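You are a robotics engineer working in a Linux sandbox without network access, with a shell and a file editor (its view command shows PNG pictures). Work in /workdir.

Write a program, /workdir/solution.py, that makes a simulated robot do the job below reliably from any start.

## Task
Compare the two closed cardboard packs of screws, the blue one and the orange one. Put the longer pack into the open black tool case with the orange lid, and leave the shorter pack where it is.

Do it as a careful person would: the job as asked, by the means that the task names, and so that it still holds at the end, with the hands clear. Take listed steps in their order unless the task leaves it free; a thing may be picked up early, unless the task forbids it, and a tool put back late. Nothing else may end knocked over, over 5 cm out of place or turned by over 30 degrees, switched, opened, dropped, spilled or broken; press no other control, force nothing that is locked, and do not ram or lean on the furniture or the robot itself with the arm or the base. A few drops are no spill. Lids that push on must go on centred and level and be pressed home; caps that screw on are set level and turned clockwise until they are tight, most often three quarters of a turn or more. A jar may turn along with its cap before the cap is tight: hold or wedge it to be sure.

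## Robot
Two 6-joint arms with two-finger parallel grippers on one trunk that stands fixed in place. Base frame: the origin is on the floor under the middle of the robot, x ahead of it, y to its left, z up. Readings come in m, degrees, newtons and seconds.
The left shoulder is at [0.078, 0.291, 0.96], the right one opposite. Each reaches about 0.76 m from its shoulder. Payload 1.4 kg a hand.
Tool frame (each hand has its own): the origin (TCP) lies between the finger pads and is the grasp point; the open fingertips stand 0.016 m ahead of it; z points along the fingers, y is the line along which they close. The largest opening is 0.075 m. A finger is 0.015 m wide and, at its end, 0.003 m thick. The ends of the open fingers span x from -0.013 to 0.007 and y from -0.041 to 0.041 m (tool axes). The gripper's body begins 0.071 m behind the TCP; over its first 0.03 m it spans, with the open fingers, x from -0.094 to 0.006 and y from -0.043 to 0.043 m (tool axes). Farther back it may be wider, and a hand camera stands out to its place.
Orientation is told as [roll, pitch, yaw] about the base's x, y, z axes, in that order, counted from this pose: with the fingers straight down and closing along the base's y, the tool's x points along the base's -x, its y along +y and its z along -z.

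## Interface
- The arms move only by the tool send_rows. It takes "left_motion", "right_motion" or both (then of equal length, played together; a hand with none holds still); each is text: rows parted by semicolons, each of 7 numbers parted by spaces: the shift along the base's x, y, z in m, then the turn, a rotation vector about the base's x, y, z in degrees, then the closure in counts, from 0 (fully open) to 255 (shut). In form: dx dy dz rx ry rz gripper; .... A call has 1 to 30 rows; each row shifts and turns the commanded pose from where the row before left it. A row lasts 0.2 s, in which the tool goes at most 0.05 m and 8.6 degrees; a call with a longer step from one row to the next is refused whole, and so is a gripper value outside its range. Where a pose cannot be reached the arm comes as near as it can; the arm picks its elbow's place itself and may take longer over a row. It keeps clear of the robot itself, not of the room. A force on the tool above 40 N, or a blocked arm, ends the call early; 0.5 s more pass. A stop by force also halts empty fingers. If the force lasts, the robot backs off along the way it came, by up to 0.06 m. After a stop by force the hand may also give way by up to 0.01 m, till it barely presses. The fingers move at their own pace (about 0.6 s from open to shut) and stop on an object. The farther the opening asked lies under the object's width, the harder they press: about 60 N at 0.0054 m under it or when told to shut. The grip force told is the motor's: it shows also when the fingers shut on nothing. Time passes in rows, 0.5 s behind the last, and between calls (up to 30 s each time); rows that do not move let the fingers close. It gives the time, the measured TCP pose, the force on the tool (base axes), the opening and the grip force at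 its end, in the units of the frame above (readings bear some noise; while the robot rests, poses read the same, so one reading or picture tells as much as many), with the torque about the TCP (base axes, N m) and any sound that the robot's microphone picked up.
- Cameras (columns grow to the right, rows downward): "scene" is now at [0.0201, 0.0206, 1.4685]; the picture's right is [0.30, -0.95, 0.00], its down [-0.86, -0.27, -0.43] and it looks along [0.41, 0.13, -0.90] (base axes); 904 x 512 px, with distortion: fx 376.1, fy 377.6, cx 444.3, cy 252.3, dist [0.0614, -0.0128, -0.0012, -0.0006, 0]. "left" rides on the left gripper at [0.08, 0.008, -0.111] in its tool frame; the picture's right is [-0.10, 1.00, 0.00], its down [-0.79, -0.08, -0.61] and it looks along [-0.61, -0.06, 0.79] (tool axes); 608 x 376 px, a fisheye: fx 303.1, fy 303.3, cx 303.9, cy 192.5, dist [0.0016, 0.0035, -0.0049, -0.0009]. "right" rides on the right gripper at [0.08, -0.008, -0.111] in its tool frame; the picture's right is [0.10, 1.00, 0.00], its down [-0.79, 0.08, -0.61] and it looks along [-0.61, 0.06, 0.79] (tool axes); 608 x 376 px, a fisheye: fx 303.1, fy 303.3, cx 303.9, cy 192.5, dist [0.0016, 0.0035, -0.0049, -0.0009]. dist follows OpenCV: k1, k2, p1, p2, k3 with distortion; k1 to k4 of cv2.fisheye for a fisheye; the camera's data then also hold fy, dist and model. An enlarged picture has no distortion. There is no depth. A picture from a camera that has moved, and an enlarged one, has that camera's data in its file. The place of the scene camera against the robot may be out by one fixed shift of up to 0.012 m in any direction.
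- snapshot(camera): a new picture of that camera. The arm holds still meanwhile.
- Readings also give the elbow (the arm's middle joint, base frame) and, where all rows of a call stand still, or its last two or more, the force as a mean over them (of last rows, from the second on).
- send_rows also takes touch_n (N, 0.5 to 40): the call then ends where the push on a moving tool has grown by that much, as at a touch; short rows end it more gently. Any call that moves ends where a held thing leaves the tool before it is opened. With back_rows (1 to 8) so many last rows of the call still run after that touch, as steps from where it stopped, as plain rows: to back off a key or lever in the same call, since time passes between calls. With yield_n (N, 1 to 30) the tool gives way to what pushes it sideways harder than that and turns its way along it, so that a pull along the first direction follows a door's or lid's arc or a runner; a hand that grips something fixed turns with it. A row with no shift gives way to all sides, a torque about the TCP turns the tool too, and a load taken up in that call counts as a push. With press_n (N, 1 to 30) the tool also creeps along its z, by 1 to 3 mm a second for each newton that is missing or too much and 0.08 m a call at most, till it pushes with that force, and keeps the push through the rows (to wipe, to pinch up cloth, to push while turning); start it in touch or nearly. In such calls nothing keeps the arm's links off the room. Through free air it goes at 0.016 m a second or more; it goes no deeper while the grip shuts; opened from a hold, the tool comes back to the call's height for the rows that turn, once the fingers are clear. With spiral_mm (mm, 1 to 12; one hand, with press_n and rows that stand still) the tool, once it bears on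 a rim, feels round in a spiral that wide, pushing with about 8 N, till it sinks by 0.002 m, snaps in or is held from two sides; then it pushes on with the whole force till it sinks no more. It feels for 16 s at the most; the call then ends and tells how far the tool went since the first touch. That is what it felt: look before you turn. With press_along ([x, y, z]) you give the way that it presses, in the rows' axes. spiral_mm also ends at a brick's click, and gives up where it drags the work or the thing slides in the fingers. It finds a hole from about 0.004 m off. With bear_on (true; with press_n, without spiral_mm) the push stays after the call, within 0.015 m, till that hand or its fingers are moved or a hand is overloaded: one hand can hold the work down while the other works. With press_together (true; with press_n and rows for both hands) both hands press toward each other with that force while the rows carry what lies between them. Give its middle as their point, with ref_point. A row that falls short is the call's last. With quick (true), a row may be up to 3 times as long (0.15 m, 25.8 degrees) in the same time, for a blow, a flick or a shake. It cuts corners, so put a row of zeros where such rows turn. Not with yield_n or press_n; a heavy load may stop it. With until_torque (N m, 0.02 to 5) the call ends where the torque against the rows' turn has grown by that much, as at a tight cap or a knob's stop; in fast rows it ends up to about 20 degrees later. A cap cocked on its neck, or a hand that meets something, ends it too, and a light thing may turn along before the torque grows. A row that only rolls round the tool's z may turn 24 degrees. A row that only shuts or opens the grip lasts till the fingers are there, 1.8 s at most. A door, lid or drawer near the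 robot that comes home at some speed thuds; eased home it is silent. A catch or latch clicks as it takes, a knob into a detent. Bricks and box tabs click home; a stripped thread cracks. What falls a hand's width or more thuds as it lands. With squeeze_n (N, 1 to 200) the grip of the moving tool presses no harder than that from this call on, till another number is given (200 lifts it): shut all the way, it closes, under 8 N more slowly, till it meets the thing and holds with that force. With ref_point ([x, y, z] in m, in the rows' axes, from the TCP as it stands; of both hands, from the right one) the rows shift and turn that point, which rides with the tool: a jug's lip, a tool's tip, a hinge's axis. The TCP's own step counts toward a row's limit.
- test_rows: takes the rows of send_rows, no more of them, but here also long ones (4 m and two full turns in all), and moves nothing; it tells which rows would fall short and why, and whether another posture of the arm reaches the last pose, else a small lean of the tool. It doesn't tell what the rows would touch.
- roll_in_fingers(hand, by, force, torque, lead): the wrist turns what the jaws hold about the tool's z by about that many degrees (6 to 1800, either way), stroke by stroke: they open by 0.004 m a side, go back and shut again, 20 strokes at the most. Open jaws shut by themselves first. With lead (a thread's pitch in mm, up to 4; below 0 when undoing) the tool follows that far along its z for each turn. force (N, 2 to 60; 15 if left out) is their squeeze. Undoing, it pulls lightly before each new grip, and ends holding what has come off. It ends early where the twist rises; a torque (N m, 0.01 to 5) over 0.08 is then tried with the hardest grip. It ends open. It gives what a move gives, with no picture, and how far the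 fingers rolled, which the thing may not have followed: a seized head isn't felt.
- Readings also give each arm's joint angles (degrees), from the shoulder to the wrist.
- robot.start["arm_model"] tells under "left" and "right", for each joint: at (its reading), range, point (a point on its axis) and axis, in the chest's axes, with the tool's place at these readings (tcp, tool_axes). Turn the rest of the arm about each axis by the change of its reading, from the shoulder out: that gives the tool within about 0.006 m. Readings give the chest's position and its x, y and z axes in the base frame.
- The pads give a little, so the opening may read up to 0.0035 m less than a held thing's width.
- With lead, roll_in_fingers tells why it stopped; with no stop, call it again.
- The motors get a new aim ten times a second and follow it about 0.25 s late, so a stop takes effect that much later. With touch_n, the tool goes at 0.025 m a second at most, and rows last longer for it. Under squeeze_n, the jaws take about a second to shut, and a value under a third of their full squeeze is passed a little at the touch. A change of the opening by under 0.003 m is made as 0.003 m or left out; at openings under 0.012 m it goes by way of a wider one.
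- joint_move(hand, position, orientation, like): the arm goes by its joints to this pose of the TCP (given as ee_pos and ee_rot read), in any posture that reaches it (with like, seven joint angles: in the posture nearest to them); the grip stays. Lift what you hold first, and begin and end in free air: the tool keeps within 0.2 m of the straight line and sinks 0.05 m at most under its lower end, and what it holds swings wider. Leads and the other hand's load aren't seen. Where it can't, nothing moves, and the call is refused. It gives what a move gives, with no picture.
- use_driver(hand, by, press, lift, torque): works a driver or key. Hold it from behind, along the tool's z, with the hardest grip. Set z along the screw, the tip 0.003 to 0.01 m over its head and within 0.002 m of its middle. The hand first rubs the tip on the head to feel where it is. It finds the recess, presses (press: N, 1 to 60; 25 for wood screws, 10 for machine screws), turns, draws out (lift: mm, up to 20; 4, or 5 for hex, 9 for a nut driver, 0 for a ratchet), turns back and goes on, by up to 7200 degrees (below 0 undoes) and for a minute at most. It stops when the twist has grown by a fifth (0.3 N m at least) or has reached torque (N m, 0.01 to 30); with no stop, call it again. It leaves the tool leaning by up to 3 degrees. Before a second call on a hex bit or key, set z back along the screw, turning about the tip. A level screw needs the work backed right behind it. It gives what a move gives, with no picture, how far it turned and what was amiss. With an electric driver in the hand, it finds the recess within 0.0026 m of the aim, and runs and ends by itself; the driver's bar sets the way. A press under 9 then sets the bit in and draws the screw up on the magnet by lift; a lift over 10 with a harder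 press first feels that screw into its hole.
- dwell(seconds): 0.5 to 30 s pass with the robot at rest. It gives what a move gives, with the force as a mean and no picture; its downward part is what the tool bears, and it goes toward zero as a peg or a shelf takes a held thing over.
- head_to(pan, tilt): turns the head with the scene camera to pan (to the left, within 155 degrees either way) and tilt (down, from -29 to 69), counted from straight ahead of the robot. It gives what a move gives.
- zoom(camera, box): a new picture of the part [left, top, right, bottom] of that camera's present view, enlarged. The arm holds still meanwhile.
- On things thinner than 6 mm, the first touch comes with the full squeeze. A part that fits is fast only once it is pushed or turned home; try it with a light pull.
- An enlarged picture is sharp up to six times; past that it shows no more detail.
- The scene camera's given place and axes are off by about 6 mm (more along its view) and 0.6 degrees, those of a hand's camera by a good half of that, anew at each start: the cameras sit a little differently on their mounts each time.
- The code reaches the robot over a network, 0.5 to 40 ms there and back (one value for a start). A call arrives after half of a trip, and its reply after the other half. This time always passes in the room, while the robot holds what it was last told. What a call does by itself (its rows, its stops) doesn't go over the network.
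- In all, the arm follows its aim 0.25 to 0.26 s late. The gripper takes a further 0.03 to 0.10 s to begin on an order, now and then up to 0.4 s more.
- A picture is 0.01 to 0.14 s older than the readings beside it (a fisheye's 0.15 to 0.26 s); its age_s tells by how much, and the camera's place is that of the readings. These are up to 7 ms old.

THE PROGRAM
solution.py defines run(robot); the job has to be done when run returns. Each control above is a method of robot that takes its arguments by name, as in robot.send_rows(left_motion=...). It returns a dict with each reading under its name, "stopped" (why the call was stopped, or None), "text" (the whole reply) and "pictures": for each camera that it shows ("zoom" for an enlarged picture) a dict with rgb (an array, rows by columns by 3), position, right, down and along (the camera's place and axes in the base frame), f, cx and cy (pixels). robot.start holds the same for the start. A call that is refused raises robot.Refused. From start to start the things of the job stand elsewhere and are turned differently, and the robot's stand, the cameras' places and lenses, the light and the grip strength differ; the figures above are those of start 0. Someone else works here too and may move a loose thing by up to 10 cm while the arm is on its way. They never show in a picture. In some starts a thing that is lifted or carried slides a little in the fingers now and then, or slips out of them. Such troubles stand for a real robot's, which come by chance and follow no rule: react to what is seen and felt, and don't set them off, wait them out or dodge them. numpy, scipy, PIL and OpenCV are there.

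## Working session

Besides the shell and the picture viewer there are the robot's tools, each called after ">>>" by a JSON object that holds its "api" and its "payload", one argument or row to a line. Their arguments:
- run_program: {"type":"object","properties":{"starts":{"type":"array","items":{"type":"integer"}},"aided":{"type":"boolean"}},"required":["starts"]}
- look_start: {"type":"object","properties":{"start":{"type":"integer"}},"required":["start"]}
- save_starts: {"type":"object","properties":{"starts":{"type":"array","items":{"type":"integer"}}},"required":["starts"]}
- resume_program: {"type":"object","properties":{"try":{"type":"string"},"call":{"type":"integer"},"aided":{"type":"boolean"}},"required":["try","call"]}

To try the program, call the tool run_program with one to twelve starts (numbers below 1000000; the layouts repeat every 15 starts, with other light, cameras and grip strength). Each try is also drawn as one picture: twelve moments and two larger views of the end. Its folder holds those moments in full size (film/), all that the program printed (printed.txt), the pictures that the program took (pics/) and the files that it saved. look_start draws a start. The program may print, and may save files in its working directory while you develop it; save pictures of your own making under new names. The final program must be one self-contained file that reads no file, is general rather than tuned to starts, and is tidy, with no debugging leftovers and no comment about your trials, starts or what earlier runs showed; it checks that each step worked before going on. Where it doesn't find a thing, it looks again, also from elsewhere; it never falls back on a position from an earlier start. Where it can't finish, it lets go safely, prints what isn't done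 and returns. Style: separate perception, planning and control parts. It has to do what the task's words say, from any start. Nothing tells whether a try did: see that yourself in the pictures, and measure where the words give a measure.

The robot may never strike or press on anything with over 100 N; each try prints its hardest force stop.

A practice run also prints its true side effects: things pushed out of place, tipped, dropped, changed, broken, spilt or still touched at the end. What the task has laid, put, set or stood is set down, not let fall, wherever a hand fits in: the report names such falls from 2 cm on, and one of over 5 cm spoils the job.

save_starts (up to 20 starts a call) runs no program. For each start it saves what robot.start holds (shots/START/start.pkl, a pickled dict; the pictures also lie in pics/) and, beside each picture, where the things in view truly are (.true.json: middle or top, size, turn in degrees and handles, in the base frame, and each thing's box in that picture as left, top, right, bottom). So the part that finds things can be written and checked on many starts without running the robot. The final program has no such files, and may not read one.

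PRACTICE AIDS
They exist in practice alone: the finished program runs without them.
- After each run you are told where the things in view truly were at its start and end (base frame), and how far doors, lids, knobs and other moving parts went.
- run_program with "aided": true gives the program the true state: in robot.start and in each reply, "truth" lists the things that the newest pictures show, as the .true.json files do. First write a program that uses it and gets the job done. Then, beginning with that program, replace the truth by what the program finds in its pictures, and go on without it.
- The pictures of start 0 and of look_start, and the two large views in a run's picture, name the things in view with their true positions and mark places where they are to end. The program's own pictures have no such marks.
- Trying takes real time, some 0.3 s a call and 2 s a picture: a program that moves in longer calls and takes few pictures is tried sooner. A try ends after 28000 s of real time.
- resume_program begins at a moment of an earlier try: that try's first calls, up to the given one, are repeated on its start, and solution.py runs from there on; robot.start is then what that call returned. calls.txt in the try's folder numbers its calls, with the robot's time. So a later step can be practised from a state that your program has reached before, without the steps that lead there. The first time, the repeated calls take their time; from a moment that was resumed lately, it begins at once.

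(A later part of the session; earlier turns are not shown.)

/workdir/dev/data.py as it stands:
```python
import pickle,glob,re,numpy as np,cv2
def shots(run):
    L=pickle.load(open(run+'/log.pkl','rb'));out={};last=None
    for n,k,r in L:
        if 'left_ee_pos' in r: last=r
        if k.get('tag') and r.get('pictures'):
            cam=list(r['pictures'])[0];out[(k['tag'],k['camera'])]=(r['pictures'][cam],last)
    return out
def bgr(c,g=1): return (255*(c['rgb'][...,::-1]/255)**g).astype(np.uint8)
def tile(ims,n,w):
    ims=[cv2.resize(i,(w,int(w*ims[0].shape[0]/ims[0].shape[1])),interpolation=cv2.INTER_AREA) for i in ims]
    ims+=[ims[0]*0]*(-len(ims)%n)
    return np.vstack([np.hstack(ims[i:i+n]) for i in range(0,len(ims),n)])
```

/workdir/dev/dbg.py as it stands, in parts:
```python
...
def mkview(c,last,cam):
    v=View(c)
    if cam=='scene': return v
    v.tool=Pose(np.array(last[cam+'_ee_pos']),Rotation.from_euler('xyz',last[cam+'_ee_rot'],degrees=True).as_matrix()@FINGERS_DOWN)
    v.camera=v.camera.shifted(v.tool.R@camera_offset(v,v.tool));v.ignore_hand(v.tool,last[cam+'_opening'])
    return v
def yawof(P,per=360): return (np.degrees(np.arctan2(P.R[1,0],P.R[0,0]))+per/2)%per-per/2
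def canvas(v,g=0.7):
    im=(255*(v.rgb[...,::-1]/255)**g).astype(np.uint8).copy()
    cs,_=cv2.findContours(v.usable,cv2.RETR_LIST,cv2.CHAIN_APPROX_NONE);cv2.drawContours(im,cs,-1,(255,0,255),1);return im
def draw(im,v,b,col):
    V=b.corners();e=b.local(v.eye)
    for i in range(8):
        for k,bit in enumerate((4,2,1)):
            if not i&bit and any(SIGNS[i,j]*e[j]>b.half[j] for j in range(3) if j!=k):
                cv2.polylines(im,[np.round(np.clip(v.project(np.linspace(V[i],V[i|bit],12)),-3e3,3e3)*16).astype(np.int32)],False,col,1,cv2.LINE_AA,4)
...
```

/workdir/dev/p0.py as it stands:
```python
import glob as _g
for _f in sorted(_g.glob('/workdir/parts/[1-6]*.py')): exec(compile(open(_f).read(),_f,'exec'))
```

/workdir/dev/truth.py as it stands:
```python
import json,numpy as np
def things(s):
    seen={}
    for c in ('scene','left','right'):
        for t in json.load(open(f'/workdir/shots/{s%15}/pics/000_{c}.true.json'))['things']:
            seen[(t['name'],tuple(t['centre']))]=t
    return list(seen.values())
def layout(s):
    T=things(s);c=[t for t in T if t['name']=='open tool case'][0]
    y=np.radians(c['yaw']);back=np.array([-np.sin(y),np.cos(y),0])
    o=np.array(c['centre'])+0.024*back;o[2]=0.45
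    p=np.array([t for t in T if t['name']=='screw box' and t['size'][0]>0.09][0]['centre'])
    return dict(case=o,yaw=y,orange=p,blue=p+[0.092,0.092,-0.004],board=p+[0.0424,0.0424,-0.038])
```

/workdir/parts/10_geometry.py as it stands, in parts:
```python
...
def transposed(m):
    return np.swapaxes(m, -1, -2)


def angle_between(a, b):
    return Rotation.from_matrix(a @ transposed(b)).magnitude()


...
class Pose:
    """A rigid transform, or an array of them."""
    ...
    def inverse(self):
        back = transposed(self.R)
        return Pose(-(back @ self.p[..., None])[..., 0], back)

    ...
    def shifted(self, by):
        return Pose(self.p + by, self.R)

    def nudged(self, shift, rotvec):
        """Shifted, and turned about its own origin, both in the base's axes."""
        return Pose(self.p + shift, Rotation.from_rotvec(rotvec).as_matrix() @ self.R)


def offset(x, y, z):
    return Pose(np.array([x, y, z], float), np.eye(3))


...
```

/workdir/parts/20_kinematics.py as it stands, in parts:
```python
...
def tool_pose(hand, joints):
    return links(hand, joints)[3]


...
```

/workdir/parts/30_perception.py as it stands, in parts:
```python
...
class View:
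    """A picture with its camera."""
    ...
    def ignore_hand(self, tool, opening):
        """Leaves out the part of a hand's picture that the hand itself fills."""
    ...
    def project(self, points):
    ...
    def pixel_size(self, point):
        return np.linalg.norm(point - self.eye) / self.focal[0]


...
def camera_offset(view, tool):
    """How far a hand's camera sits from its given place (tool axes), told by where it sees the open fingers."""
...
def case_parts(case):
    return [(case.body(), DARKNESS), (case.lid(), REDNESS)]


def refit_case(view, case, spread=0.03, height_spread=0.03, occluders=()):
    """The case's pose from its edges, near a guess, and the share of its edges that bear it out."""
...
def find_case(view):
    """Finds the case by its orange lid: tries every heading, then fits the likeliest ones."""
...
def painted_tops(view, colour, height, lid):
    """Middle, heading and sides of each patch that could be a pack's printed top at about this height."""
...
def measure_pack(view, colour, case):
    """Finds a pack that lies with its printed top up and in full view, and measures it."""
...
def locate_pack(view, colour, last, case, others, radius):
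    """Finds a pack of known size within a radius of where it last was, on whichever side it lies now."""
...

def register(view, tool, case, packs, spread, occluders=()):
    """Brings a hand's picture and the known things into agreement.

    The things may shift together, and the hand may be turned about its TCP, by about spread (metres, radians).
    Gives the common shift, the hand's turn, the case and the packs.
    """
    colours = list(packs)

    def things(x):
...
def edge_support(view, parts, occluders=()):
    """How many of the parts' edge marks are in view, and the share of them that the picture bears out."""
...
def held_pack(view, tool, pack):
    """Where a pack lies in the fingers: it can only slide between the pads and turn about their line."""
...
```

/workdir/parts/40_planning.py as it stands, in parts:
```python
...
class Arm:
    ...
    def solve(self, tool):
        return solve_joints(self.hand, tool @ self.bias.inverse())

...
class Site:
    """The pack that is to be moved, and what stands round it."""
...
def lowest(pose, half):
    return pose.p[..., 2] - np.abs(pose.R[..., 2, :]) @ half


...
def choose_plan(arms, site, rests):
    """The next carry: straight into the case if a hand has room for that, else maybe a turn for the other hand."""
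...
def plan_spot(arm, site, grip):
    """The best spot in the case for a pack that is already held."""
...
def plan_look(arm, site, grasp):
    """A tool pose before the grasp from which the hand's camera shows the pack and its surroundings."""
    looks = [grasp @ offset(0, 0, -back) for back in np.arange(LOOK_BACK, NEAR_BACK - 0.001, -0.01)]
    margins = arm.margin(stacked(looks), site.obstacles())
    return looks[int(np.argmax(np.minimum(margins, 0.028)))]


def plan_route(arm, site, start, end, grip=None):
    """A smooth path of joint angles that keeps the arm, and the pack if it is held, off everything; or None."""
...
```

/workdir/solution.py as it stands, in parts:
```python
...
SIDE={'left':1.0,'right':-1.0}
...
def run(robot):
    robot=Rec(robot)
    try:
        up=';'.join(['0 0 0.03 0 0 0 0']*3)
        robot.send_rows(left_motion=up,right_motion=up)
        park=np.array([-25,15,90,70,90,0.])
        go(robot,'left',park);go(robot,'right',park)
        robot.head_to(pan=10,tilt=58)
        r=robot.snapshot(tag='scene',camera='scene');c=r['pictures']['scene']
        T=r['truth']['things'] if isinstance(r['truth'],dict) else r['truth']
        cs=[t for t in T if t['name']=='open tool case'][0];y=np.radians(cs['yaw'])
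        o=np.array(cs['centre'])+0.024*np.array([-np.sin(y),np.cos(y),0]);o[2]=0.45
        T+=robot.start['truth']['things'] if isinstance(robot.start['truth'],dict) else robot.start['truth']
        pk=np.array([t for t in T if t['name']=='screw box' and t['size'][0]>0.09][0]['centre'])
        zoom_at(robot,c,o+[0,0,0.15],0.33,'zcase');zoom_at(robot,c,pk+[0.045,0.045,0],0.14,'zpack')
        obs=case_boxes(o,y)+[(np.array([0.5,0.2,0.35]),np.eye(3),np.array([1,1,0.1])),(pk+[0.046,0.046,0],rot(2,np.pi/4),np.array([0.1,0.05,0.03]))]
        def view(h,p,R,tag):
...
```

```bash
cd /workdir; cat > parts/50_control.py <<'EOF'


# ======================================================================================
# Control
# ======================================================================================

SQUEEZE = 20.0
OPEN, SHUT = 0, 255
ROW_SHIFT, ROW_TURN, MOST_ROWS = 0.04, np.radians(7.5), 30


class Setback(Exception):
    """A step did not work, and things have to be looked at afresh."""


def read_pose(reply, hand):
    axes = Rotation.from_euler("xyz", reply[hand + "_ee_rot"], degrees=True).as_matrix()
    return Pose(np.array(reply[hand + "_ee_pos"], float), axes @ FINGERS_DOWN)


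class Hand:
    """An arm with its gripper and camera. Its joints are soft, so the command is led by what they read."""

    def __init__(self, robot, name):
        self.robot, self.name, self.arm = robot, name, Arm(name)
        self.reply = robot.start
        self.command = self.joints
        self.closure = OPEN
        self.mount = read_pose(robot.start, name).inverse() @ View(robot.start["pictures"][name]).camera
        self.camera_shifts = []

    @property
    def joints(self):
        return np.delete(np.array(self.reply[self.name + "_joint angles"], float), 2)

    @property
    def tool(self):
        return read_pose(self.reply, self.name) @ self.arm.bias

    @property
    def opening(self):
        return self.reply[self.name + "_opening"]

    def send(self, commands, rest=2, **options):
        """Leads the command through these joint angles, a row each. Gives why the robot stopped early, or None."""
        commands = np.vstack([self.command, *commands] + [commands[-1]] * rest)
        for first in range(0, len(commands) - 1, MOST_ROWS):
            part = commands[first:first + MOST_ROWS + 1]
            tools = tool_pose(self.name, part)
            turns = Rotation.from_matrix(tools.R[1:] @ transposed(tools.R[:-1])).as_rotvec(degrees=True)
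            rows = [" ".join(f"{value:.6f}" for value in row) + f" {self.closure}"
                    for row in np.hstack([np.diff(tools.p, axis=0), turns])]
            lead = self.command - self.joints
            self.reply = self.robot.send_rows(**{self.name + "_motion": ";".join(rows)}, **options)
            if self.reply["stopped"]:
                self.command = self.joints + lead
                return self.reply["stopped"]
            self.command = part[-1]
        return None

    def follow(self, path, pace=1.0, **options):
        """Moves along a path of joint angles that begins where the arm stands, easing in and out."""
        path = path + (self.command - path[0])
        path[:, 2] = np.maximum(path[:, 2], JOINT_LOW[2])
        tools = tool_pose(self.name, path)
        steps = np.maximum.reduce([np.linalg.norm(np.diff(tools.p, axis=0), axis=1) / ROW_SHIFT,
                                   angle_between(tools.R[1:], tools.R[:-1]) / ROW_TURN,
                                   np.radians(np.abs(np.diff(path, axis=0)).max(1)) / (1.5 * ROW_TURN)])
        gone = np.concatenate([[0.0], np.cumsum(steps + 1e-9)])
        count = int(gone[-1] / pace) + 3
        speeds = np.minimum(np.minimum(np.arange(1, count + 1), np.arange(count, 0, -1)), 3.0)
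        marks = np.cumsum(speeds) / speeds.sum() * gone[-1]
        return self.send(np.column_stack([np.interp(marks, gone, joint) for joint in path.T]), **options)

    def line_to(self, tool):
        """The joint angles along a straight line from the tool's pose to this one."""
        here, share = self.tool, np.linspace(0, 1, 12)[:, None]
        twist = Rotation.from_matrix(tool.R @ here.R.T).as_rotvec()
        return self.arm.solve(here.nudged(share * (tool.p - here.p), share * twist))[0]

    def settle(self, tool, tolerance=0.0015, tries=4):
        """Takes out what the soft joints leave between the tool and this pose."""
        for _ in range(tries):
            here = self.tool
            if np.linalg.norm(here.p - tool.p) < tolerance and angle_between(here.R, tool.R) < 12 * tolerance:
                return
            self.expect_free(self.follow(self.line_to(tool), 0.3))

    def expect_free(self, stopped):
        if stopped:
            raise Setback(f"the {self.name} arm was stopped: {stopped}")

    def set_fingers(self, closure, rows=1, **options):
        self.closure = closure
        return self.send([self.command] * rows, **options)

    def look(self):
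        """A picture from the hand's camera, placed by all that is known of the hand."""
        view = View(self.robot.snapshot(camera=self.name)["pictures"][self.name])
        tool = view.camera @ self.mount.inverse() @ self.arm.bias
        view.camera = tool @ self.mount
        if self.opening > FULL_OPENING - 0.001 and len(self.camera_shifts) < 3:
            self.camera_shifts.append(camera_offset(view, tool))
        view.camera = view.camera.shifted(tool.R @ np.median(self.camera_shifts, axis=0))
        view.ignore_hand(tool, self.opening)
        return view, tool
EOF
cat > dev/rec.py <<'EOF'


import pickle, time, traceback
LOG=[];NOTES=[]
class Rec:
    def __init__(s,robot): s.r=robot;s.start=robot.start;s.Refused=robot.Refused;s.n=0
    def __getattr__(s,n):
        def f(**k):
            r=getattr(s.r,n)(**k);s.n+=1
            LOG.append((n,k,r));return r
        return f
def note(*a): print('[%d]'%len(LOG),*a)
np.set_printoptions(precision=1,suppress=True,linewidth=200)
_send=Hand.send
def send(self,commands,**k):
    q0=self.joints;c0=self.command
    r=_send(self,commands,**k)
    f=np.array(self.reply[self.name+'_wrist_force'])
    NOTES.append(('send',len(LOG),self.name,c0,np.array(commands[-1]),q0,self.joints,f,r,self.closure))
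    note('   send',self.name[0],len(commands),'dcmd',commands[-1]-c0,'dq',self.joints-q0,'lead',commands[-1]-self.joints,'tcp',self.tool.p*1e3,'F',f,'op %.1f %.0fN'%(self.opening*1e3,self.reply[self.name+'_grasp_force']),r or '')
    return r
Hand.send=send
_run=run
def run(robot):
    rec=Rec(robot)
    try: _run(rec)
    except Exception: traceback.print_exc()
    finally: pickle.dump((robot.start,LOG,NOTES),open('log.pkl','wb'))
EOF
cat > dev/exp5.py <<'EOF'


def zoom_on(robot, view, point, half):
    u, v = view.project(point)
    h = half / view.pixel_size(point)
    w = h * view.width / view.height
    return View(robot.zoom(camera="scene", box=[int(u - w), int(v - h), int(u + w), int(v + h)])["pictures"]["zoom"])


def run(robot):
    hands = {n: Hand(robot, n) for n in SIDE}
    for h in hands.values():
        h.look()
        h.follow(h.line_to(h.tool.shifted(0.09 * UP)))
        h.follow(np.linspace(h.joints, PARKED, 12))
    robot.head_to(pan=10, tilt=58)
    view = View(robot.snapshot(camera="scene")["pictures"]["scene"])
    case = find_case(view)
    case, _ = refit_case(zoom_on(robot, view, case.pose.p + 0.15 * UP, 0.33), case, 0.01, 0.02)
    top = painted_tops(view, "orange", case.table_z + .07, case.lid())[0][0]
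    z = zoom_on(robot, view, top + [.045, .045, 0], 0.14)
    packs = {c: measure_pack(z, c, case) for c in ("blue", "orange")}
    hand = hands["left"]

    def site(): return Site(packs["orange"], case, (packs["blue"],))

    def observe(spread, held=None):
        nonlocal case
        v, tool = hand.look()
        fit = register(v, tool, case, {c: p for c, p in packs.items() if held is None or c == "blue"}, spread, [held] if held else [])
        if fit is None:
            note("register failed"); return v
        shift, twist, case, new = fit
        packs.update(new)
        true = tool.nudged(np.zeros(3), twist)
        hand.arm = replace(hand.arm, bias=hand.arm.bias @ tool.inverse() @ true)
        v.camera = true @ tool.inverse() @ v.camera
        note("register", shift * 1e3, np.degrees(twist), [edge_support(v, p, [held] if held else []) for p in (case_parts(case), [(packs["orange"], None)], [(packs["blue"], None)])])
        if held is None:
            p = locate_pack(v, "orange", packs["orange"], case, [packs["blue"]], 0.13)
            note("pack moved", (p.centre - packs["orange"].centre) * 1e3)
            packs["orange"] = p
        return v

    plan = choose_plan({n: h.arm for n, h in hands.items()}, site(), [])
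    look = plan_look(hand.arm, site(), packs["orange"].pose @ plan.grip)
    hand.follow(plan_route(hand.arm, site(), hand.joints, hand.arm.solve(look)[0]))
    observe((0.012, 0.05))
    plan = choose_plan({n: h.arm for n, h in hands.items()}, site(), [])
    for back in (0.06, 0.06, 0.03, 0.0):
        t = packs["orange"].pose @ plan.grip @ offset(0, 0, -back)
        hand.follow(hand.line_to(t), 0.4)
        hand.settle(t)
        observe((0.003, 0.015))
    hand.set_fingers(SHUT, 5, squeeze_n=SQUEEZE)
    print(hand.reply["text"])
    grip = packs["orange"].pose.inverse() @ hand.tool
    hand.follow(hand.line_to(hand.tool.shifted(LIFT * UP)), 0.3)
    v, tool = hand.look()
    held = held_pack(v, tool, Box(tool @ grip.inverse(), packs["orange"].half))
    g2 = held.pose.inverse() @ tool
    note("grip", plan.grip.p * 1e3, grip.p * 1e3, g2.p * 1e3, np.degrees(angle_between(grip.R, g2.R)))
    hover = site().hover(plan.goal) @ grip
    hand.follow(plan_route(hand.arm, site(), hand.joints, hand.arm.solve(hover)[0], grip), 0.6)
    hand.settle(hover)
    observe((0.005, 0.02), Box(hand.tool @ grip.inverse(), packs["orange"].half))
    plan = plan_spot(hand.arm, site(), grip)
    note("margin", plan.margin)
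    hover = site().hover(plan.goal) @ grip
    hand.settle(hover)
    for up in (0.08, 0.04, 0.02):
        t = (plan.goal @ grip).shifted(up * UP)
        hand.follow(hand.line_to(t), 0.4)
        hand.settle(t, tries=2)
    hand.look()
    for i in range(8):
        note("bottom over floor %.1f" % (1e3 * (lowest(hand.tool @ grip.inverse(), packs["orange"].half) - case.table_z - .008)))
        hand.follow(hand.line_to(hand.tool.shifted(-0.005 * UP)), 0.3)
    hand.look()
    hand.set_fingers(OPEN, 3)
    hand.look()
    hand.follow(hand.line_to(hover), 0.4)
    hand.look()
    hand.follow(plan_route(hand.arm, replace(site(), pack=Box(plan.goal, packs["orange"].half)), hand.joints, PARKED))
    robot.snapshot(camera="scene")
EOF
cat parts/[1-5]*.py dev/exp5.py dev/rec.py > solution.py; python -c "import solution"
```

```text
(no output)
```

>>> {"api": "run_program", "payload": {
  "starts": [14,3],
  "aided": true
}}

```text
start 14: the program ran to its end; ended at 43 s after 25 calls; force stops 2, the hardest at 44 N; side effects: none; picture: runs/009_start14/film.png
truly, at the start (base frame, m): screw box middle [0.327, 0.281, 0.497], turned -45.0 degrees; open tool case middle [0.543, 0.088, 0.515], turned -45.0 degrees; screw box middle [0.419, 0.373, 0.493], turned -45.0 degrees; open tool case left catch middle [0.361, 0.086, 0.54], turned to 100.0 degrees (shut 0.0, open 100.0); raw-edged shelf middle [0.369, 0.324, 0.459], turned 45.0 degrees; open tool case lid middle [0.667, 0.219, 0.686], turned to 100.0 degrees (shut 0.0, open 100.0); open tool case right catch middle [0.542, -0.095, 0.54], turned to 100.0 degrees (shut 0.0, open 100.0)
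truly, at the end (base frame, m): screw box middle [0.327, 0.281, 0.497], turned -45.0 degrees; open tool case middle [0.543, 0.088, 0.515], turned -45.0 degrees; raw-edged shelf middle [0.369, 0.324, 0.459], turned 45.0 degrees; screw box middle [0.419, 0.373, 0.493], turned -45.0 degrees; open tool case left catch middle [0.361, 0.086, 0.54], turned to 100.0 degrees (shut 0.0, open 100.0); open tool case lid middle [0.667, 0.219, 0.686], turned to 100.0 degrees (shut 0.0, open 100.0); open tool case right catch middle [0.542, -0.095, 0.54], turned to 100.0 degrees (shut 0.0, open 100.0)
truly, parts that move: open tool case left catch turns from 0 (shut) to 100 (open) degrees: 100 at the start, 100 to 100 on the way, 100 at the end; open tool case lid turns from 0 (shut) to 100 (open) degrees: 100 at the start, 100 to 100 on the way, 100 at the end; open tool case right catch turns from 0 (shut) to 100 (open) degrees: 100 at the start, 100 to 100 on the way, 100 at the end
579), (111, 0.8468468468468469)]
[16] pack moved [-0.9  2.2  7.3]
[17]    send l 3 dcmd [-0.3 -2.2  0.9  1.2  0.  -0.7] dq [-0.4 -1.3  0.5  1.1 -0.1 -0.2] lead [-0.  -0.7  0.4 -0.   0.3 -0.5] tcp [299.  302.6 594.6] F [-0.2 -0.5 -3.3] op 75.0 0N 
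[18]    send l 3 dcmd [ 0.  -0.9  0.4  0.1  0.1 -0.6] dq [ 0.  -0.8  0.6  0.   0.  -0.8] lead [ 0.  -0.7  0.2  0.1  0.3 -0.3] tcp [299.8 303.2 597.8] F [ 0.9 -0.2 -3.2] op 75.0 0N 
[19] register [0.4 0.6 0.9] [ 0.  -0.1 -0.2] [(59, 0.7966101694915254), (116, 0.8017241379310345), (105, 0.9142857142857143)]
[19] pack moved [ -2.3   2.7 -24.2]
[21]    send l 33 dcmd [ -1.7  14.2  -2.1 -17.8  15.9  87.9] dq [ -1.8  13.   -1.9 -17.5  16.1  87.3] lead [ 0.1  0.4  0.  -0.2  0.1  0.3] tcp [305.9 297.4 550.8] F [-0.2  0.7  2.7] op 75.0 0N 
[22]    send l 3 dcmd [ 0.1  1.2 -0.2 -0.2 -0.1  0.6] dq [ 0.   1.2 -0.2 -0.4  0.   0.5] lead [ 0.1  0.4 -0.   0.1  0.   0.3] tcp [301.1 296.8 546. ] F [0.2 0.9 1.7] op 75.0 0N 
[23] register [-0.5 -0.7 -0.3] [ 0.  -0.3  0.3] [(74, 0.7837837837837838), (127, 0.47244094488188976), (42, 0.38095238095238093)]
[23] pack moved [ 48.7 -19.  -11.4]
[24]    send l 9 dcmd [ 11.6   7.6 -26.   28.5  13.9  15.9] dq [ 5.5 -1.8 -7.6 17.4  7.   6.4] lead [  6.3   9.8 -18.5  11.2   7.    9.8] tcp [308.4 290.9 545.9] F [-1.  -0.5  4.8] op 74.9 0N stopped in row 6 (left hand): the force on the tool passed its limit at 44 N (the readings are from after the stop); the commanded pose is now the measured one
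[25]    send l 8 dcmd [  6.2   9.4 -18.5  11.2   7.    9.5] dq [ 3.5 -0.3 -8.3 17.3  4.5  2.7] lead [  2.8  10.1 -10.2  -6.    2.5   7.1] tcp [309.8 288.1 551.4] F [0.7 0.5 1.4] op 75.0 0N stopped in row 6 (left hand): the force on the tool passed its limit at 44 N (the readings are from after the stop); the commanded pose is now the measured one
Traceback (most recent call last):
  File "solution.py", line 1158, in run
    try: _run(rec)
         ~~~~^^^^^
  File "solution.py", line 1100, in run
    hand.settle(t)
    ~~~~~~~~~~~^^^
  File "solution.py", line 1028, in settle
    self.expect_free(self.follow(self.line_to(tool), 0.3))
    ~~~~~~~~~~~~~~~~^^^^^^^^^^^^^^^^^^^^^^^^^^^^^^^^^^^^^^
  File "solution.py", line 1032, in expect_free
    raise Setback(f"the {self.name} arm was stopped: {stopped}")
<run_path>.Setback: the left arm was stopped: stopped in row 6 (left hand): the force on the tool passed its limit at 44 N (the readings are from after the stop); the commanded pose is now the measured one

start 3: the program ran to its end; ended at 95 s after 55 calls; force stops 0; side effects: none; picture: runs/009_start3/film.png
truly, at the start (base frame, m): screw box middle [0.372, 0.166, 0.497], turned -45.0 degrees; open tool case middle [0.673, -0.052, 0.515], turned -54.0 degrees; open tool case left catch middle [0.493, -0.025, 0.54], turned to 100.0 degrees (shut 0.0, open 100.0); screw box middle [0.464, 0.258, 0.493], turned -45.0 degrees; raw-edged shelf middle [0.414, 0.208, 0.459], turned 45.0 degrees; open tool case right catch middle [0.644, -0.232, 0.54], turned to 100.0 degrees (shut 0.0, open 100.0)
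truly, at the end (base frame, m): screw box middle [0.363, 0.166, 0.497], turned -42.0 degrees; open tool case middle [0.67, -0.05, 0.515], turned -54.0 degrees
truly, parts that move: open tool case left catch turns from 0 (shut) to 100 (open) degrees: 100 at the start, 100 to 100 on the way, 100 at the end; open tool case right catch turns from 0 (shut) to 100 (open) degrees: 100 at the start, 100 to 100 on the way, 100 at the end; open tool case lid turns from 0 (shut) to 100 (open) degrees: 100 at the start, 100 to 100 on the way, 100 at the end
.1 -8.3  2.3  0.1 -0.1] dq [ 0.   6.  -8.2  2.2  0.   0. ] lead [-0.   0.6 -2.3 -0.2 -0.1 -0.1] tcp [610.   49.2 529.7] F [-4.9  2.1  4. ] op 0.0 0N 
[40] bottom over floor 20.2
[41]    send l 3 dcmd [ 0.   1.8 -2.7  0.9  0.   0. ] dq [ 0.   2.  -3.2  1.2  0.   0. ] lead [-0.   0.4 -1.8 -0.5 -0.1 -0.1] tcp [610.8  49.1 525.6] F [-3.6  1.7  3. ] op 0.0 0N 
[41] bottom over floor 16.1
[42]    send l 3 dcmd [ 0.   2.  -3.1  1.1  0.   0. ] dq [ 0.   1.8 -2.6  0.9  0.   0. ] lead [-0.   0.6 -2.3 -0.3 -0.1 -0.1] tcp [610.   48.9 519.8] F [-4.9  1.8  4.5] op 0.0 0N 
[42] bottom over floor 10.3
[43]    send l 4 dcmd [ 0.   2.4 -3.9  1.5  0.   0. ] dq [ 0.   1.9 -3.1  1.2  0.   0. ] lead [-0.   1.1 -3.1 -0.  -0.1 -0.1] tcp [610.   49.  515.9] F [-2.3  0.8  3. ] op 0.0 0N 
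[43] bottom over floor 6.4
[44]    send l 4 dcmd [ 0.   3.  -5.1  2.1  0.   0. ] dq [ 0.   2.8 -3.7  1.3  0.   0. ] lead [-0.   1.3 -4.4  0.8 -0.1 -0.1] tcp [606.6  50.3 506.9] F [-0.3  0.6  1.3] op 0.0 0N 
[44] bottom over floor -2.3
[45]    send l 8 dcmd [ 0.   5.9 -6.3  5.2  0.   0. ] dq [ 0.   2.2 -0.8 -0.1 -0.1 -0.3] lead [-0.   5.  -9.9  6.  -0.   0.2] tcp [594.8  54.8 489.6] F [-1.9  0.4  3.5] op 0.0 0N 
[45] bottom over floor -18.8
[46]    send l 10 dcmd [0.  5.5 0.  4.8 0.  0. ] dq [ 0.1  0.2 -0.8  0.9  0.   0. ] lead [-0.1 10.2 -9.1  9.9 -0.   0.2] tcp [593.8  54.5 489.6] F [ 0.7 -0.1  1.2] op 0.0 0N 
[46] bottom over floor -18.4
[47]    send l 10 dcmd [0.  5.3 0.  4.5 0.  0. ] dq [ 0.1 -4.4 11.2 -9.7 -0.1 -0.1] lead [ -0.2  19.9 -20.3  24.1   0.1   0.3] tcp [594.1  53.4 492.2] F [ 1.9 -1.3  0.9] op 0.0 0N stopped in row 12 (left hand): the arm was blocked (hand on something outside); the commanded pose is now the measured one
[47] bottom over floor -18.0
[48]    send l 4 dcmd [ 0.   2.3 -3.7  1.4  0.   0. ] dq [ 0.   0.3 -1.   1.2  0.   0. ] lead [ -0.1  12.2 -11.8  10.1  -0.    0.2] tcp [593.6  53.8 491.4] F [-3.1  1.4  3.6] op 0.0 0N 
[50]    send l 3 dcmd [0. 0. 0. 0. 0. 0.] dq [-0.1 -0.1  0.3 -0.2  0.1  0. ] lead [ -0.   12.3 -12.1  10.3  -0.1   0.2] tcp [593.7  53.9 491.7] F [ 0.  -0.2  1.3] op 74.9 0N 
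[52]    send l 14 dcmd [ -0.2 -35.2  33.3   2.3   0.1   0.3] dq [  0.  -24.4  14.2  12.6   0.3   0.2] lead [-0.2  1.5  7.   0.  -0.4  0.3] tcp [628.9  41.5 632. ] F [ 3.1 -0.9 -3.5] op 74.9 0N 
[54]    send l 17 dcmd [-46.5 -72.7  42.2  66.4  17.2  24. ] dq [-37.6 -68.3  29.7  75.4  20.9  29.5] lead [-9.1 -2.9 19.5 -9.  -4.1 -5.2] tcp [376.6 398.1 996.1] F [3.8 0.7 1.2] op 74.9 0N
```

```bash
cd /workdir; cut -c1-230 runs/009_start14/printed.txt | head -16; echo; cut -c1-230 runs/009_start3/printed.txt | head -62
```

```text
[2]    send l 5 dcmd [  0.   -8.5 -12.5  21.1   0.    0. ] dq [  0.1  -7.9 -12.3  20.8   0.    0.1] lead [-0.1 -0.6 -0.2  0.3  0.  -0.1] tcp [302.  328.2 916.4] F [-0.5 -0.2 -1.7] op 75.0 0N 
[3]    send l 6 dcmd [-19.8   9.3 -23.3   8.5  -0.5   5.8] dq [-19.9   8.2 -22.9   8.4  -0.4   5.4] lead [ 0.   0.5 -0.6  0.4 -0.1  0.3] tcp [346.1 434.9 970.5] F [-6.8 -3.7 -3.1] op 75.0 0N 
[5]    send r 5 dcmd [  0.   -1.5 -18.4  19.9   0.    0. ] dq [ -0.1  -0.9 -17.7  19.5   0.   -0.2] lead [ 0.1 -0.6 -0.7  0.4  0.   0.2] tcp [271.7  -8.2 976.3] F [ 0.4 -0.7 -1.9] op 75.0 0N 
[6]    send r 14 dcmd [-73.6 -11.9  17.9 -11.6   0.4 -48.3] dq [-73.2 -11.7  16.8 -11.    0.6 -47.9] lead [-0.3 -0.8  0.4 -0.2 -0.2 -0.2] tcp [ 350.5 -433.2  969.7] F [ 5.1 -2.   1.9] op 75.0 0N 
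[11]    send l 14 dcmd [   6.6   43.4   57.6 -109.1  -25.6  -59.8] dq [   6.3   43.    57.  -108.2  -25.4  -59.2] lead [ 0.3  0.9 -0.  -0.6 -0.3 -0.3] tcp [290.9 339.8 617.3] F [1.1 0.8 1.8] op 75.0 0N 
[12] register [ -8.4 -10.6 -11.1] [ 3.7 -1.3 -2.4] [(69, 0.8115942028985508), (89, 0.550561797752809), (99, 0.9595959595959596)]
[12] pack moved [-13.1   9.9  19.2]
[13]    send l 8 dcmd [ 17.2   4.3 -12.9  15.3  13.7  18.9] dq [ 17.3   4.5 -12.6  14.2  13.1  18.6] lead [ 0.1  0.7 -0.3  0.6  0.3  0. ] tcp [301.7 299.4 589.4] F [-0.7  0.6  1.7] op 75.0 0N 
[14]    send l 3 dcmd [-0.2 -0.2 -0.2  1.   0.6  0.4] dq [ 0.   0.  -0.1  1.   0.7  0.4] lead [-0.   0.5 -0.5  0.6  0.2  0. ] tcp [298.1 301.1 589.1] F [-0.9  0.1  1.4] op 75.0 0N 
[15]    send l 3 dcmd [-0.1 -0.3 -0.1  0.1 -0.1  0. ] dq [ 0.   0.  -0.6  0.7  0.   0. ] lead [-0.1  0.2  0.  -0.1  0.1  0.1] tcp [299.9 301.5 589.5] F [-1.   0.4  0.5] op 75.0 0N 
[16] register [ 0.3  0.5 -0.1] [ 0.1  0.2 -0.3] [(54, 0.7592592592592593), (114, 0.7368421052631579), (111, 0.8468468468468469)]
[16] pack moved [-0.9  2.2  7.3]
[17]    send l 3 dcmd [-0.3 -2.2  0.9  1.2  0.  -0.7] dq [-0.4 -1.3  0.5  1.1 -0.1 -0.2] lead [-0.  -0.7  0.4 -0.   0.3 -0.5] tcp [299.  302.6 594.6] F [-0.2 -0.5 -3.3] op 75.0 0N 
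[18]    send l 3 dcmd [ 0.  -0.9  0.4  0.1  0.1 -0.6] dq [ 0.  -0.8  0.6  0.   0.  -0.8] lead [ 0.  -0.7  0.2  0.1  0.3 -0.3] tcp [299.8 303.2 597.8] F [ 0.9 -0.2 -3.2] op 75.0 0N 
[19] register [0.4 0.6 0.9] [ 0.  -0.1 -0.2] [(59, 0.7966101694915254), (116, 0.8017241379310345), (105, 0.9142857142857143)]
[19] pack moved [ -2.3   2.7 -24.2]

[2]    send l 5 dcmd [  0.   -6.  -13.3  19.4   0.    0. ] dq [  0.   -5.3 -12.7  18.9   0.    0. ] lead [ 0.  -0.7 -0.6  0.5  0.   0. ] tcp [342.4 193.4 930.1] F [-0.1  0.5 -1.6] op 74.9 0N 
[3]    send l 9 dcmd [-42.9  -2.2  -6.2   2.6   0.4 -18. ] dq [-42.9  -2.1  -6.8   3.    0.4 -18. ] lead [ 0.  -0.8 -0.   0.1  0.   0. ] tcp [348.6 434.8 968.4] F [ 0.  -1.1 -1.7] op 74.9 0N 
[5]    send r 5 dcmd [  0.   -4.2 -13.8  18.1   0.    0. ] dq [ -0.1  -3.3 -13.5  17.9   0.   -0.1] lead [ 0.1 -0.9 -0.3  0.2  0.   0.1] tcp [385.6 -81.3 914.8] F [ 0.3 -0.4 -1.6] op 74.9 0N 
[6]    send r 12 dcmd [-55.7 -22.7  20.6  -3.8  -0.3 -30.4] dq [-55.  -22.7  20.1  -3.7   0.2 -29.9] lead [-0.6 -0.9  0.2  0.1 -0.5 -0.4] tcp [ 350.5 -432.7  968.3] F [ 4.8 -1.6  1.4] op 74.9 0N 
[11]    send l 14 dcmd [ 41.8  37.9  45.8 -97.8 -10.  -26.6] dq [ 41.7  36.9  45.4 -97.3  -9.8 -26.4] lead [ 0.1  0.2  0.4 -0.5 -0.2 -0.2] tcp [349.2 203.6 632.2] F [0.8 0.3 1.6] op 74.9 0N 
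[12] register [-2.5 -6.2 -4.9] [ 0.4 -2.8  2.2] [(98, 0.7551020408163265), (91, 1.0), (99, 0.9797979797979798)]
[12] pack moved [0.3 0.  0.3]
[13]    send l 7 dcmd [  1.3  18.9 -10.6  -9.9  -3.9  -0.3] dq [  1.3  18.4 -10.1  -9.7  -3.6  -0.3] lead [ 0.   0.6 -0.1 -0.6 -0.5 -0.2] tcp [353.5 184.6 558.3] F [-0.9  0.1  1.9] op 74.9 0N 
[14]    send l 3 dcmd [ 0.1  0.4 -0.5 -0.1 -0.3  0.1] dq [ 0.1  0.5 -0.4 -0.5 -0.1  0. ] lead [ 0.   0.6 -0.2 -0.2 -0.7 -0.1] tcp [354.4 182.9 556.7] F [-0.3  0.7  3. ] op 74.9 0N 
[15] register [-0.7  0.  -0.6] [ 0.1  0.2 -0.2] [(76, 0.7105263157894737), (125, 1.0), (123, 0.8211382113821138)]
[15] pack moved [ 1.2 -1.4 -0.5]
[16]    send l 3 dcmd [-0.4  0.4  0.6 -1.9 -0.7  0.8] dq [-0.2  0.5  0.1 -1.5 -0.9  0.6] lead [-0.2  0.4  0.3 -0.6 -0.4  0.1] tcp [356.  180.7 555.7] F [0.7 0.7 1.4] op 74.9 0N 
[17]    send l 3 dcmd [-0.2 -0.2  0.6 -0.3  0.1  0.2] dq [-0.2  0.   0.5 -0.4  0.   0.1] lead [-0.2  0.3  0.4 -0.5 -0.3  0.2] tcp [352.7 182.3 555.3] F [ 0.  -1.3  1.8] op 74.9 0N 
[18]    send l 3 dcmd [-0.  -0.2  0.1 -0.   0.2  0. ] dq [-0.1  0.   0.2  0.   0.   0. ] lead [-0.1  0.1  0.3 -0.5 -0.1  0.2] tcp [351.8 183.5 555.4] F [ 0.  -0.5 -0.5] op 74.9 0N 
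[19]    send l 3 dcmd [ 0.1 -0.2 -0.1  0.1  0.2  0.1] dq [ 0.1  0.   0.1 -0.6  0.3  0.3] lead [-0.1 -0.1  0.1  0.1 -0.2 -0. ] tcp [352.6 183.3 555.8] F [-0.4 -0.8 -0.1] op 74.9 0N 
[20] register [ 0.6  0.9 -0.2] [-0.1  0.1 -0.2] [(76, 0.7368421052631579), (123, 0.8780487804878049), (123, 0.8455284552845529)]
[20] pack moved [ 0.2 -0.2  0.3]
[21]    send l 4 dcmd [ 0.9  5.9 -7.1  0.5  0.2  0.9] dq [ 0.5  5.4 -7.2  0.6  0.   0.4] lead [0.3 0.4 0.2 0.1 0.1 0.5] tcp [370.8 174.2 533. ] F [-0.2  1.2  2. ] op 74.9 0N 
[22]    send l 3 dcmd [ 0.4  0.5  0.2 -0.1  0.2  0.5] dq [ 0.4  0.4  0.2 -0.1  0.1  0.7] lead [0.3 0.5 0.2 0.1 0.2 0.3] tcp [365.1 173.9 530.4] F [ 0.  -0.6  1.9] op 74.9 0N 
[23] register [-0.2 -0.3 -0. ] [-0.  -0.1  0.1] [(74, 0.5675675675675675), (137, 0.8029197080291971), (138, 0.7028985507246377)]
[23] pack moved [-0.2  0.1 -0.3]
[24]    send l 4 dcmd [ 1.1  5.8 -8.2  2.9  0.1  0.5] dq [ 1.   5.8 -7.7  2.3  0.2  0.6] lead [ 0.4  0.5 -0.3  0.7  0.1  0.3] tcp [373.4 164.8 503.7] F [-0.1  1.5  3.2] op 74.9 0N 
[25] register [-0.  -0.1 -0.1] [-0.3 -0.1 -0.1] [(68, 0.5441176470588235), (119, 0.8235294117647058), (141, 0.7021276595744681)]
[25] pack moved [-0.   0.1 -0. ]
[26]    send l 5 dcmd [0. 0. 0. 0. 0. 0.] dq [ 0.3  0.1 -0.1  0.4  0.6  0.2] lead [ 0.1  0.4 -0.2  0.3 -0.5  0.1] tcp [372.8 164.9 502.9] F [0.9 1.3 2.1] op 59.2 16N 
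time_s: 42.0
left_ee_pos: [0.3728, 0.1649, 0.5029]
left_ee_rot: [-2.2, -26.2, -45.9]
left_wrist_force: [0.9, 1.3, 2.1]
left_mean force: [0.53, 0.45, 2.17]
left_moment: [0.17, 0.03, -0.05]
left_opening: 0.0592
left_grasp_force: 16.1
left_joint angles: [19.9, 83.1, 0.0, 110.4, -36.4, 76.8, -23.8]
left_elbow: [0.3253, 0.2041, 0.9919]
right_ee_pos: [0.3496, -0.4328, 0.9684]
right_ee_rot: [-0.4, -5.4, -24.9]
right_wrist_force: [3.0, -0.9, 0.7]
right_mean force: [2.89, -0.82, 0.65]
right_moment: [-0.02, 0.03, -0.04]
right_opening: 0.0749
right_grasp_force: 0.1
right_joint angles: [-24.4, 14.9, 0.0, 89.7, 70.1, 90.5, 0.4]
right_elbow: [0.1402, -0.336, 1.215]
left joints allow a turn about the tool's z of: [90.0, -150.0]
chest position: [-0.0002, 0.0002, 0.9599]
chest axes: [[1.0, 0.0, 0.0], [0.0, 1.0, 0.0], [0.0, 0.0, 1.0]]
head pan, tilt: [10.1, 58.0]
[27]    send l 7 dcmd [  0.  -11.1   8.6   2.5   0.    0. ] dq [ 0.  -8.7  8.6  3.4 -0.2  0. ] lead [ 0.1 -1.9 -0.2 -0.6 -0.3  0.1] tcp [351.8 172.  539.3] F [ 0.4 -0.4 -8.8] op 59.2 16N 
[28] grip [-0.5  0.  13. ] [ 1.2  0.5 12.2] [10.3  0.3 18. ] 16.902104761084665
[29]    send l 16 dcmd [  1.7   2.3 -52.3  27.4  -5.3  -1.8] dq [ -0.1 -13.   -3.1  10.7  -1.7  -0.6] lead [  1.9  13.3 -49.4  16.   -4.   -1.2] tcp [416.2 144.2 610.9] F [ 0.2 -0.1  0.3] op 38.7 0N stopped in row 5 (left hand): t
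[30]    send l 21 dcmd [  1.8  15.3 -49.2  16.5  -3.6  -1.2] dq [  1.9  12.7 -46.9  16.1  -3.2  -1.1] lead [-0.   0.7 -2.5 -0.2 -0.7 -0.1] tcp [607.4  45.8 672. ] F [-4.8  1.9  2.3] op 0.0 0N 
[31]    send l 4 dcmd [-0.   2.6 -2.4  0.6 -0.5 -0.2] dq [-0.1  2.6 -2.6  1.1 -0.7 -0.2] lead [ 0.1  0.7 -2.3 -0.7 -0.5 -0.1] tcp [605.8  44.5 658.3] F [-4.3  1.   2.8] op 0.0 0N 
[32] register [ 3.1  3.  -0.8] [ 0.2  0.1 -0.5] [(109, 0.8990825688073395), (0, 0.0), (0, 0.0)]
[32] margin 0.007101962774991989
[33]    send l 4 dcmd [-0.2  0.3  0.2 -1.4  1.6  1.8] dq [-0.1  0.3 -0.1 -0.8  1.1  1.3] lead [-0.1  0.7 -1.9 -1.3 -0.1  0.4] tcp [608.5  47.9 655.9] F [-3.2  1.   2.4] op 0.0 0N 
[34]    send l 3 dcmd [-0.1 -0.1  0.3 -0.6  0.5  0.4] dq [ 0.   0.   0.1 -0.5  0.5  0.4] lead [-0.1  0.6 -1.8 -1.4 -0.1  0.5] tcp [610.3  48.5 656.7] F [-1.   0.   1.1] op 0.0 0N 
[35]    send l 7 dcmd [ -0.1  12.9 -10.4  -2.5  -0.    0.1] dq [ 0.  12.7 -9.4 -2.7  0.   0.1] lead [-0.2  0.8 -2.7 -1.1 -0.1  0.4] tcp [606.8  50.2 587.3] F [-4.1  1.6  3.9] op 0.0 0N 
[36]    send l 3 dcmd [-0.   0.2 -0.8  0.2 -0.1 -0. ] dq [-0.1  0.3 -1.2 -0.3 -0.1  0.2] lead [-0.1  0.7 -2.3 -0.7 -0.1  0.2] tcp [612.2  48.7 590.4] F [-3.8  0.4  3. ] op 0.0 0N 
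[37]    send l 3 dcmd [ 0.1 -0.2  0.3  0.5  0.  -0.2] dq [ 0.   0.1  0.   0.2  0.1 -0.1] lead [-0.1  0.4 -2.  -0.4 -0.2  0.1] tcp [611.5  48.5 589.9] F [-4.1  2.5  3.4] op 0.0 0N 
[38]    send l 5 dcmd [  0.    9.4 -10.5   1.4   0.   -0.2] dq [  0.    9.3 -10.3   1.3   0.    0. ] lead [-0.1  0.5 -2.2 -0.3 -0.2 -0. ] tcp [610.2  49.4 549.8] F [-5.3  2.   3.7] op 0.0 0N 
[39]    send l 4 dcmd [ 0.1  6.1 -8.3  2.3  0.1 -0.1] dq [ 0.   6.  -8.2  2.2  0.   0. ] lead [-0.   0.6 -2.3 -0.2 -0.1 -0.1] tcp [610.   49.2 529.7] F [-4.9  2.1  4. ] op 0.0 0N 
```

```bash
cd /workdir; cat > /tmp/v.py <<'EOF'
import sys,glob,cv2
sys.path.insert(0,'dev')
from data import *
ims=[]
for r in sys.argv[1:]:
    for f in sorted(glob.glob(r+'/pics/*left.png')+glob.glob(r+'/pics/*right.png')):
        im=(255*(cv2.imread(f)/255)**0.7).astype(np.uint8);cv2.putText(im,f.split('/')[-1],(5,20),0,0.7,(0,255,255),2);ims.append(im)
cv2.imwrite('/tmp/v.png',tile(ims,4,400))
EOF
cp /tmp/v.py dev/handpics.py; python dev/handpics.py runs/009_start14 runs/009_start3
```

```text
(no output)
```

View /tmp/v.png

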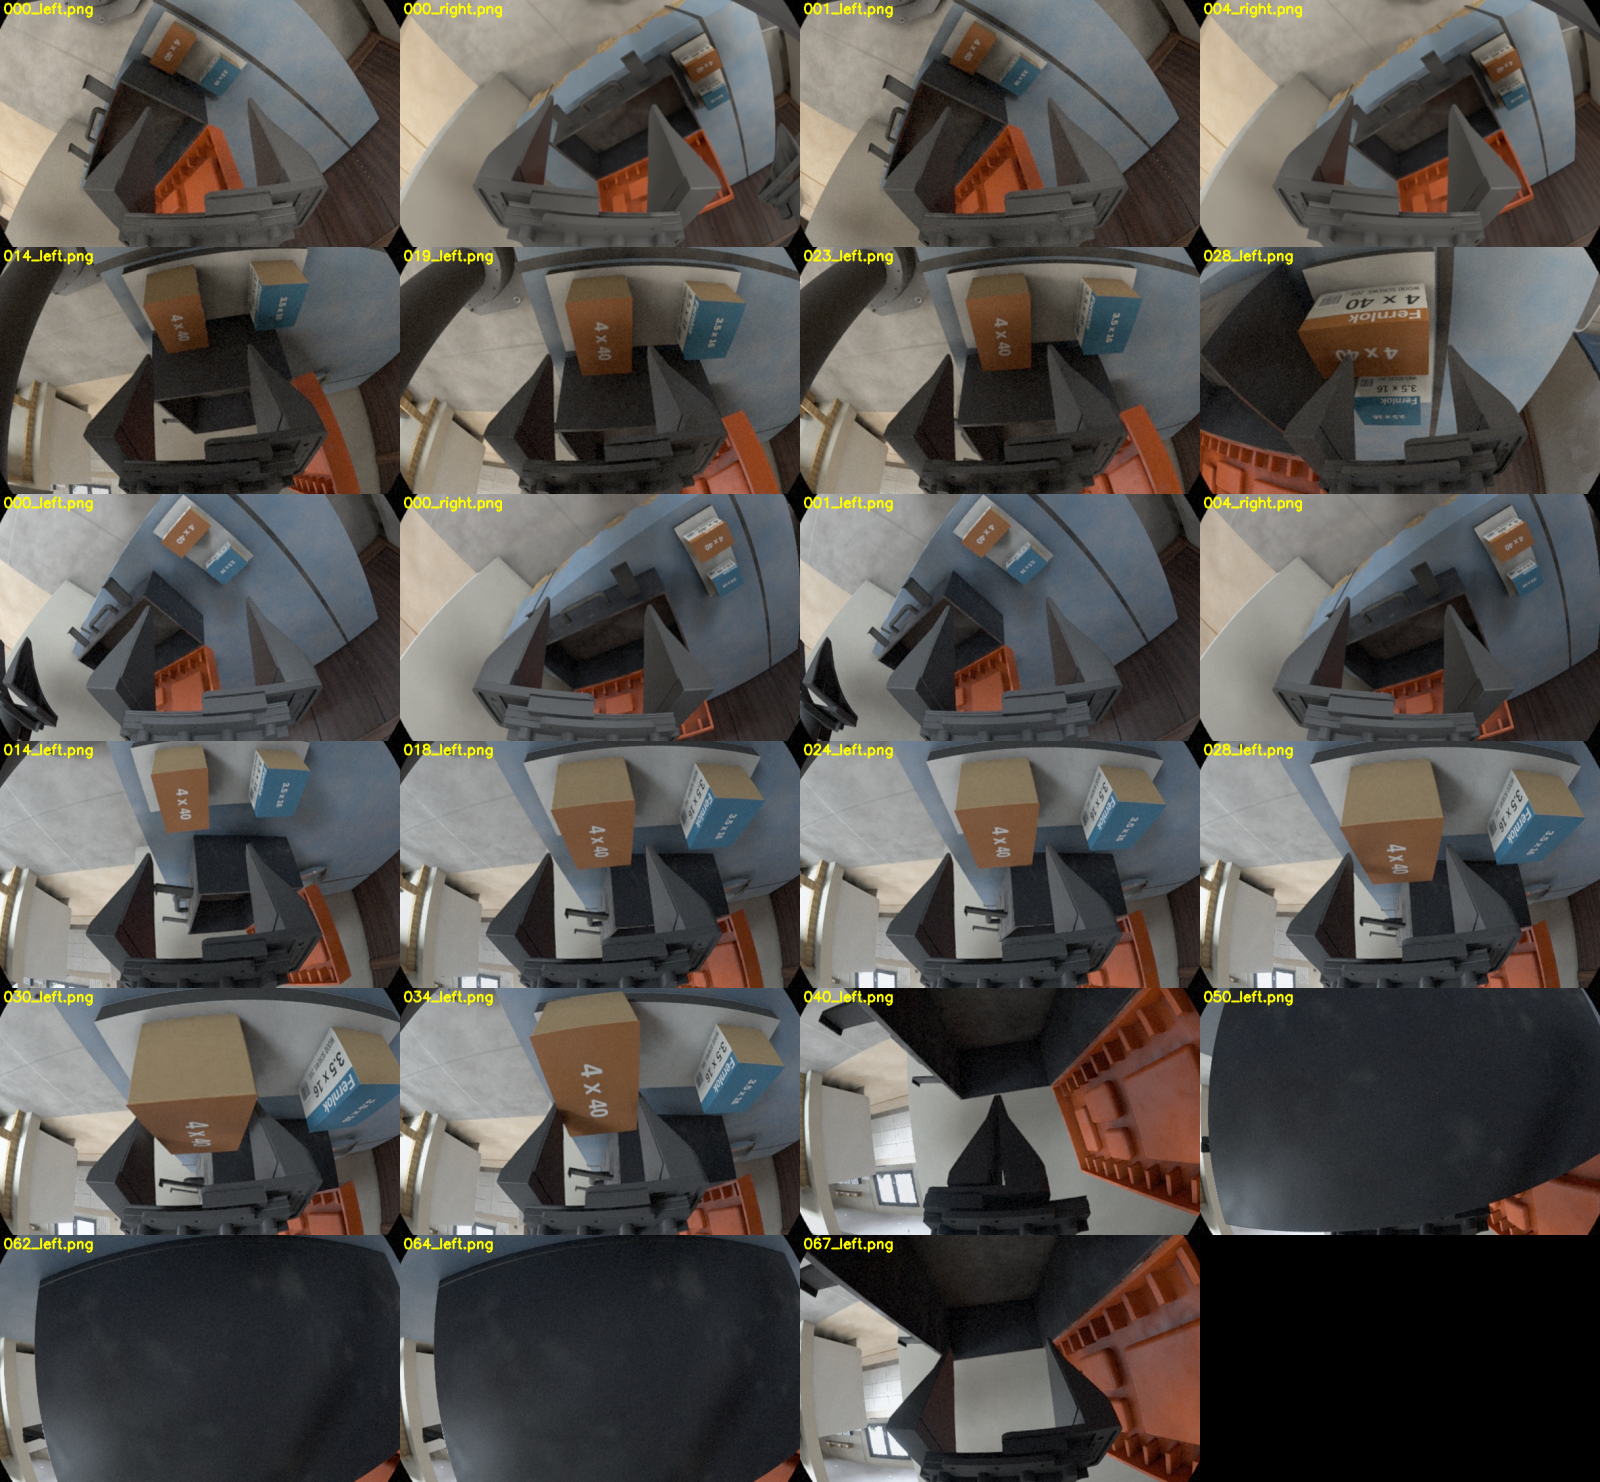

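```bash
cd /workdir; cat >> dev/dbg.py <<'EOF'
import pickle
def load(run): return pickle.load(open(glob.glob('/workdir/runs/'+run)[0]+'/log.pkl','rb'))
def pic(L,n): return list(L[n-1][2]['pictures'].values())[0]
def last_reading(L,n):
    return [r for _,_,r in L[:n] if 'left_ee_pos' in r][-1]
EOF
cat > /tmp/v.py <<'EOF'
exec(open('/workdir/dev/dbg.py').read())
st,L,N=load('009_start14')
view=View(pic(L,8));case=find_case(view);case,_=refit_case(View(pic(L,9)),case,.01,.02)
z=View(pic(L,10));packs={c:measure_pack(z,c,case) for c in ('blue','orange')}
for p in packs.values(): print(p.centre,p.half*2,yawof(p.pose))
im=canvas(z)
for p in packs.values(): draw(im,z,p,(0,255,0))
v=mkview(pic(L,12),last_reading(L,12),'left')
sh,tw,case,packs=register(v,v.tool,case,packs,(.012,.05))
v.camera=v.tool.nudged(np.zeros(3),tw)@v.tool.inverse()@v.camera
im2=canvas(v)
for p in packs.values(): draw(im2,v,p,(0,255,0))
p=locate_pack(v,'orange',packs['orange'],case,[packs['blue']],.13);draw(im2,v,p,(0,0,255))
cv2.imwrite('/tmp/v.png',np.vstack([im,cv2.resize(im2,(904,559))]))
EOF
python /tmp/v.py
```

```text
[0.422 0.383 0.498] [0.085 0.061 0.053] 135.2938691460219
[0.332 0.293 0.497] [0.102 0.061 0.055] 135.1763424052964
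```

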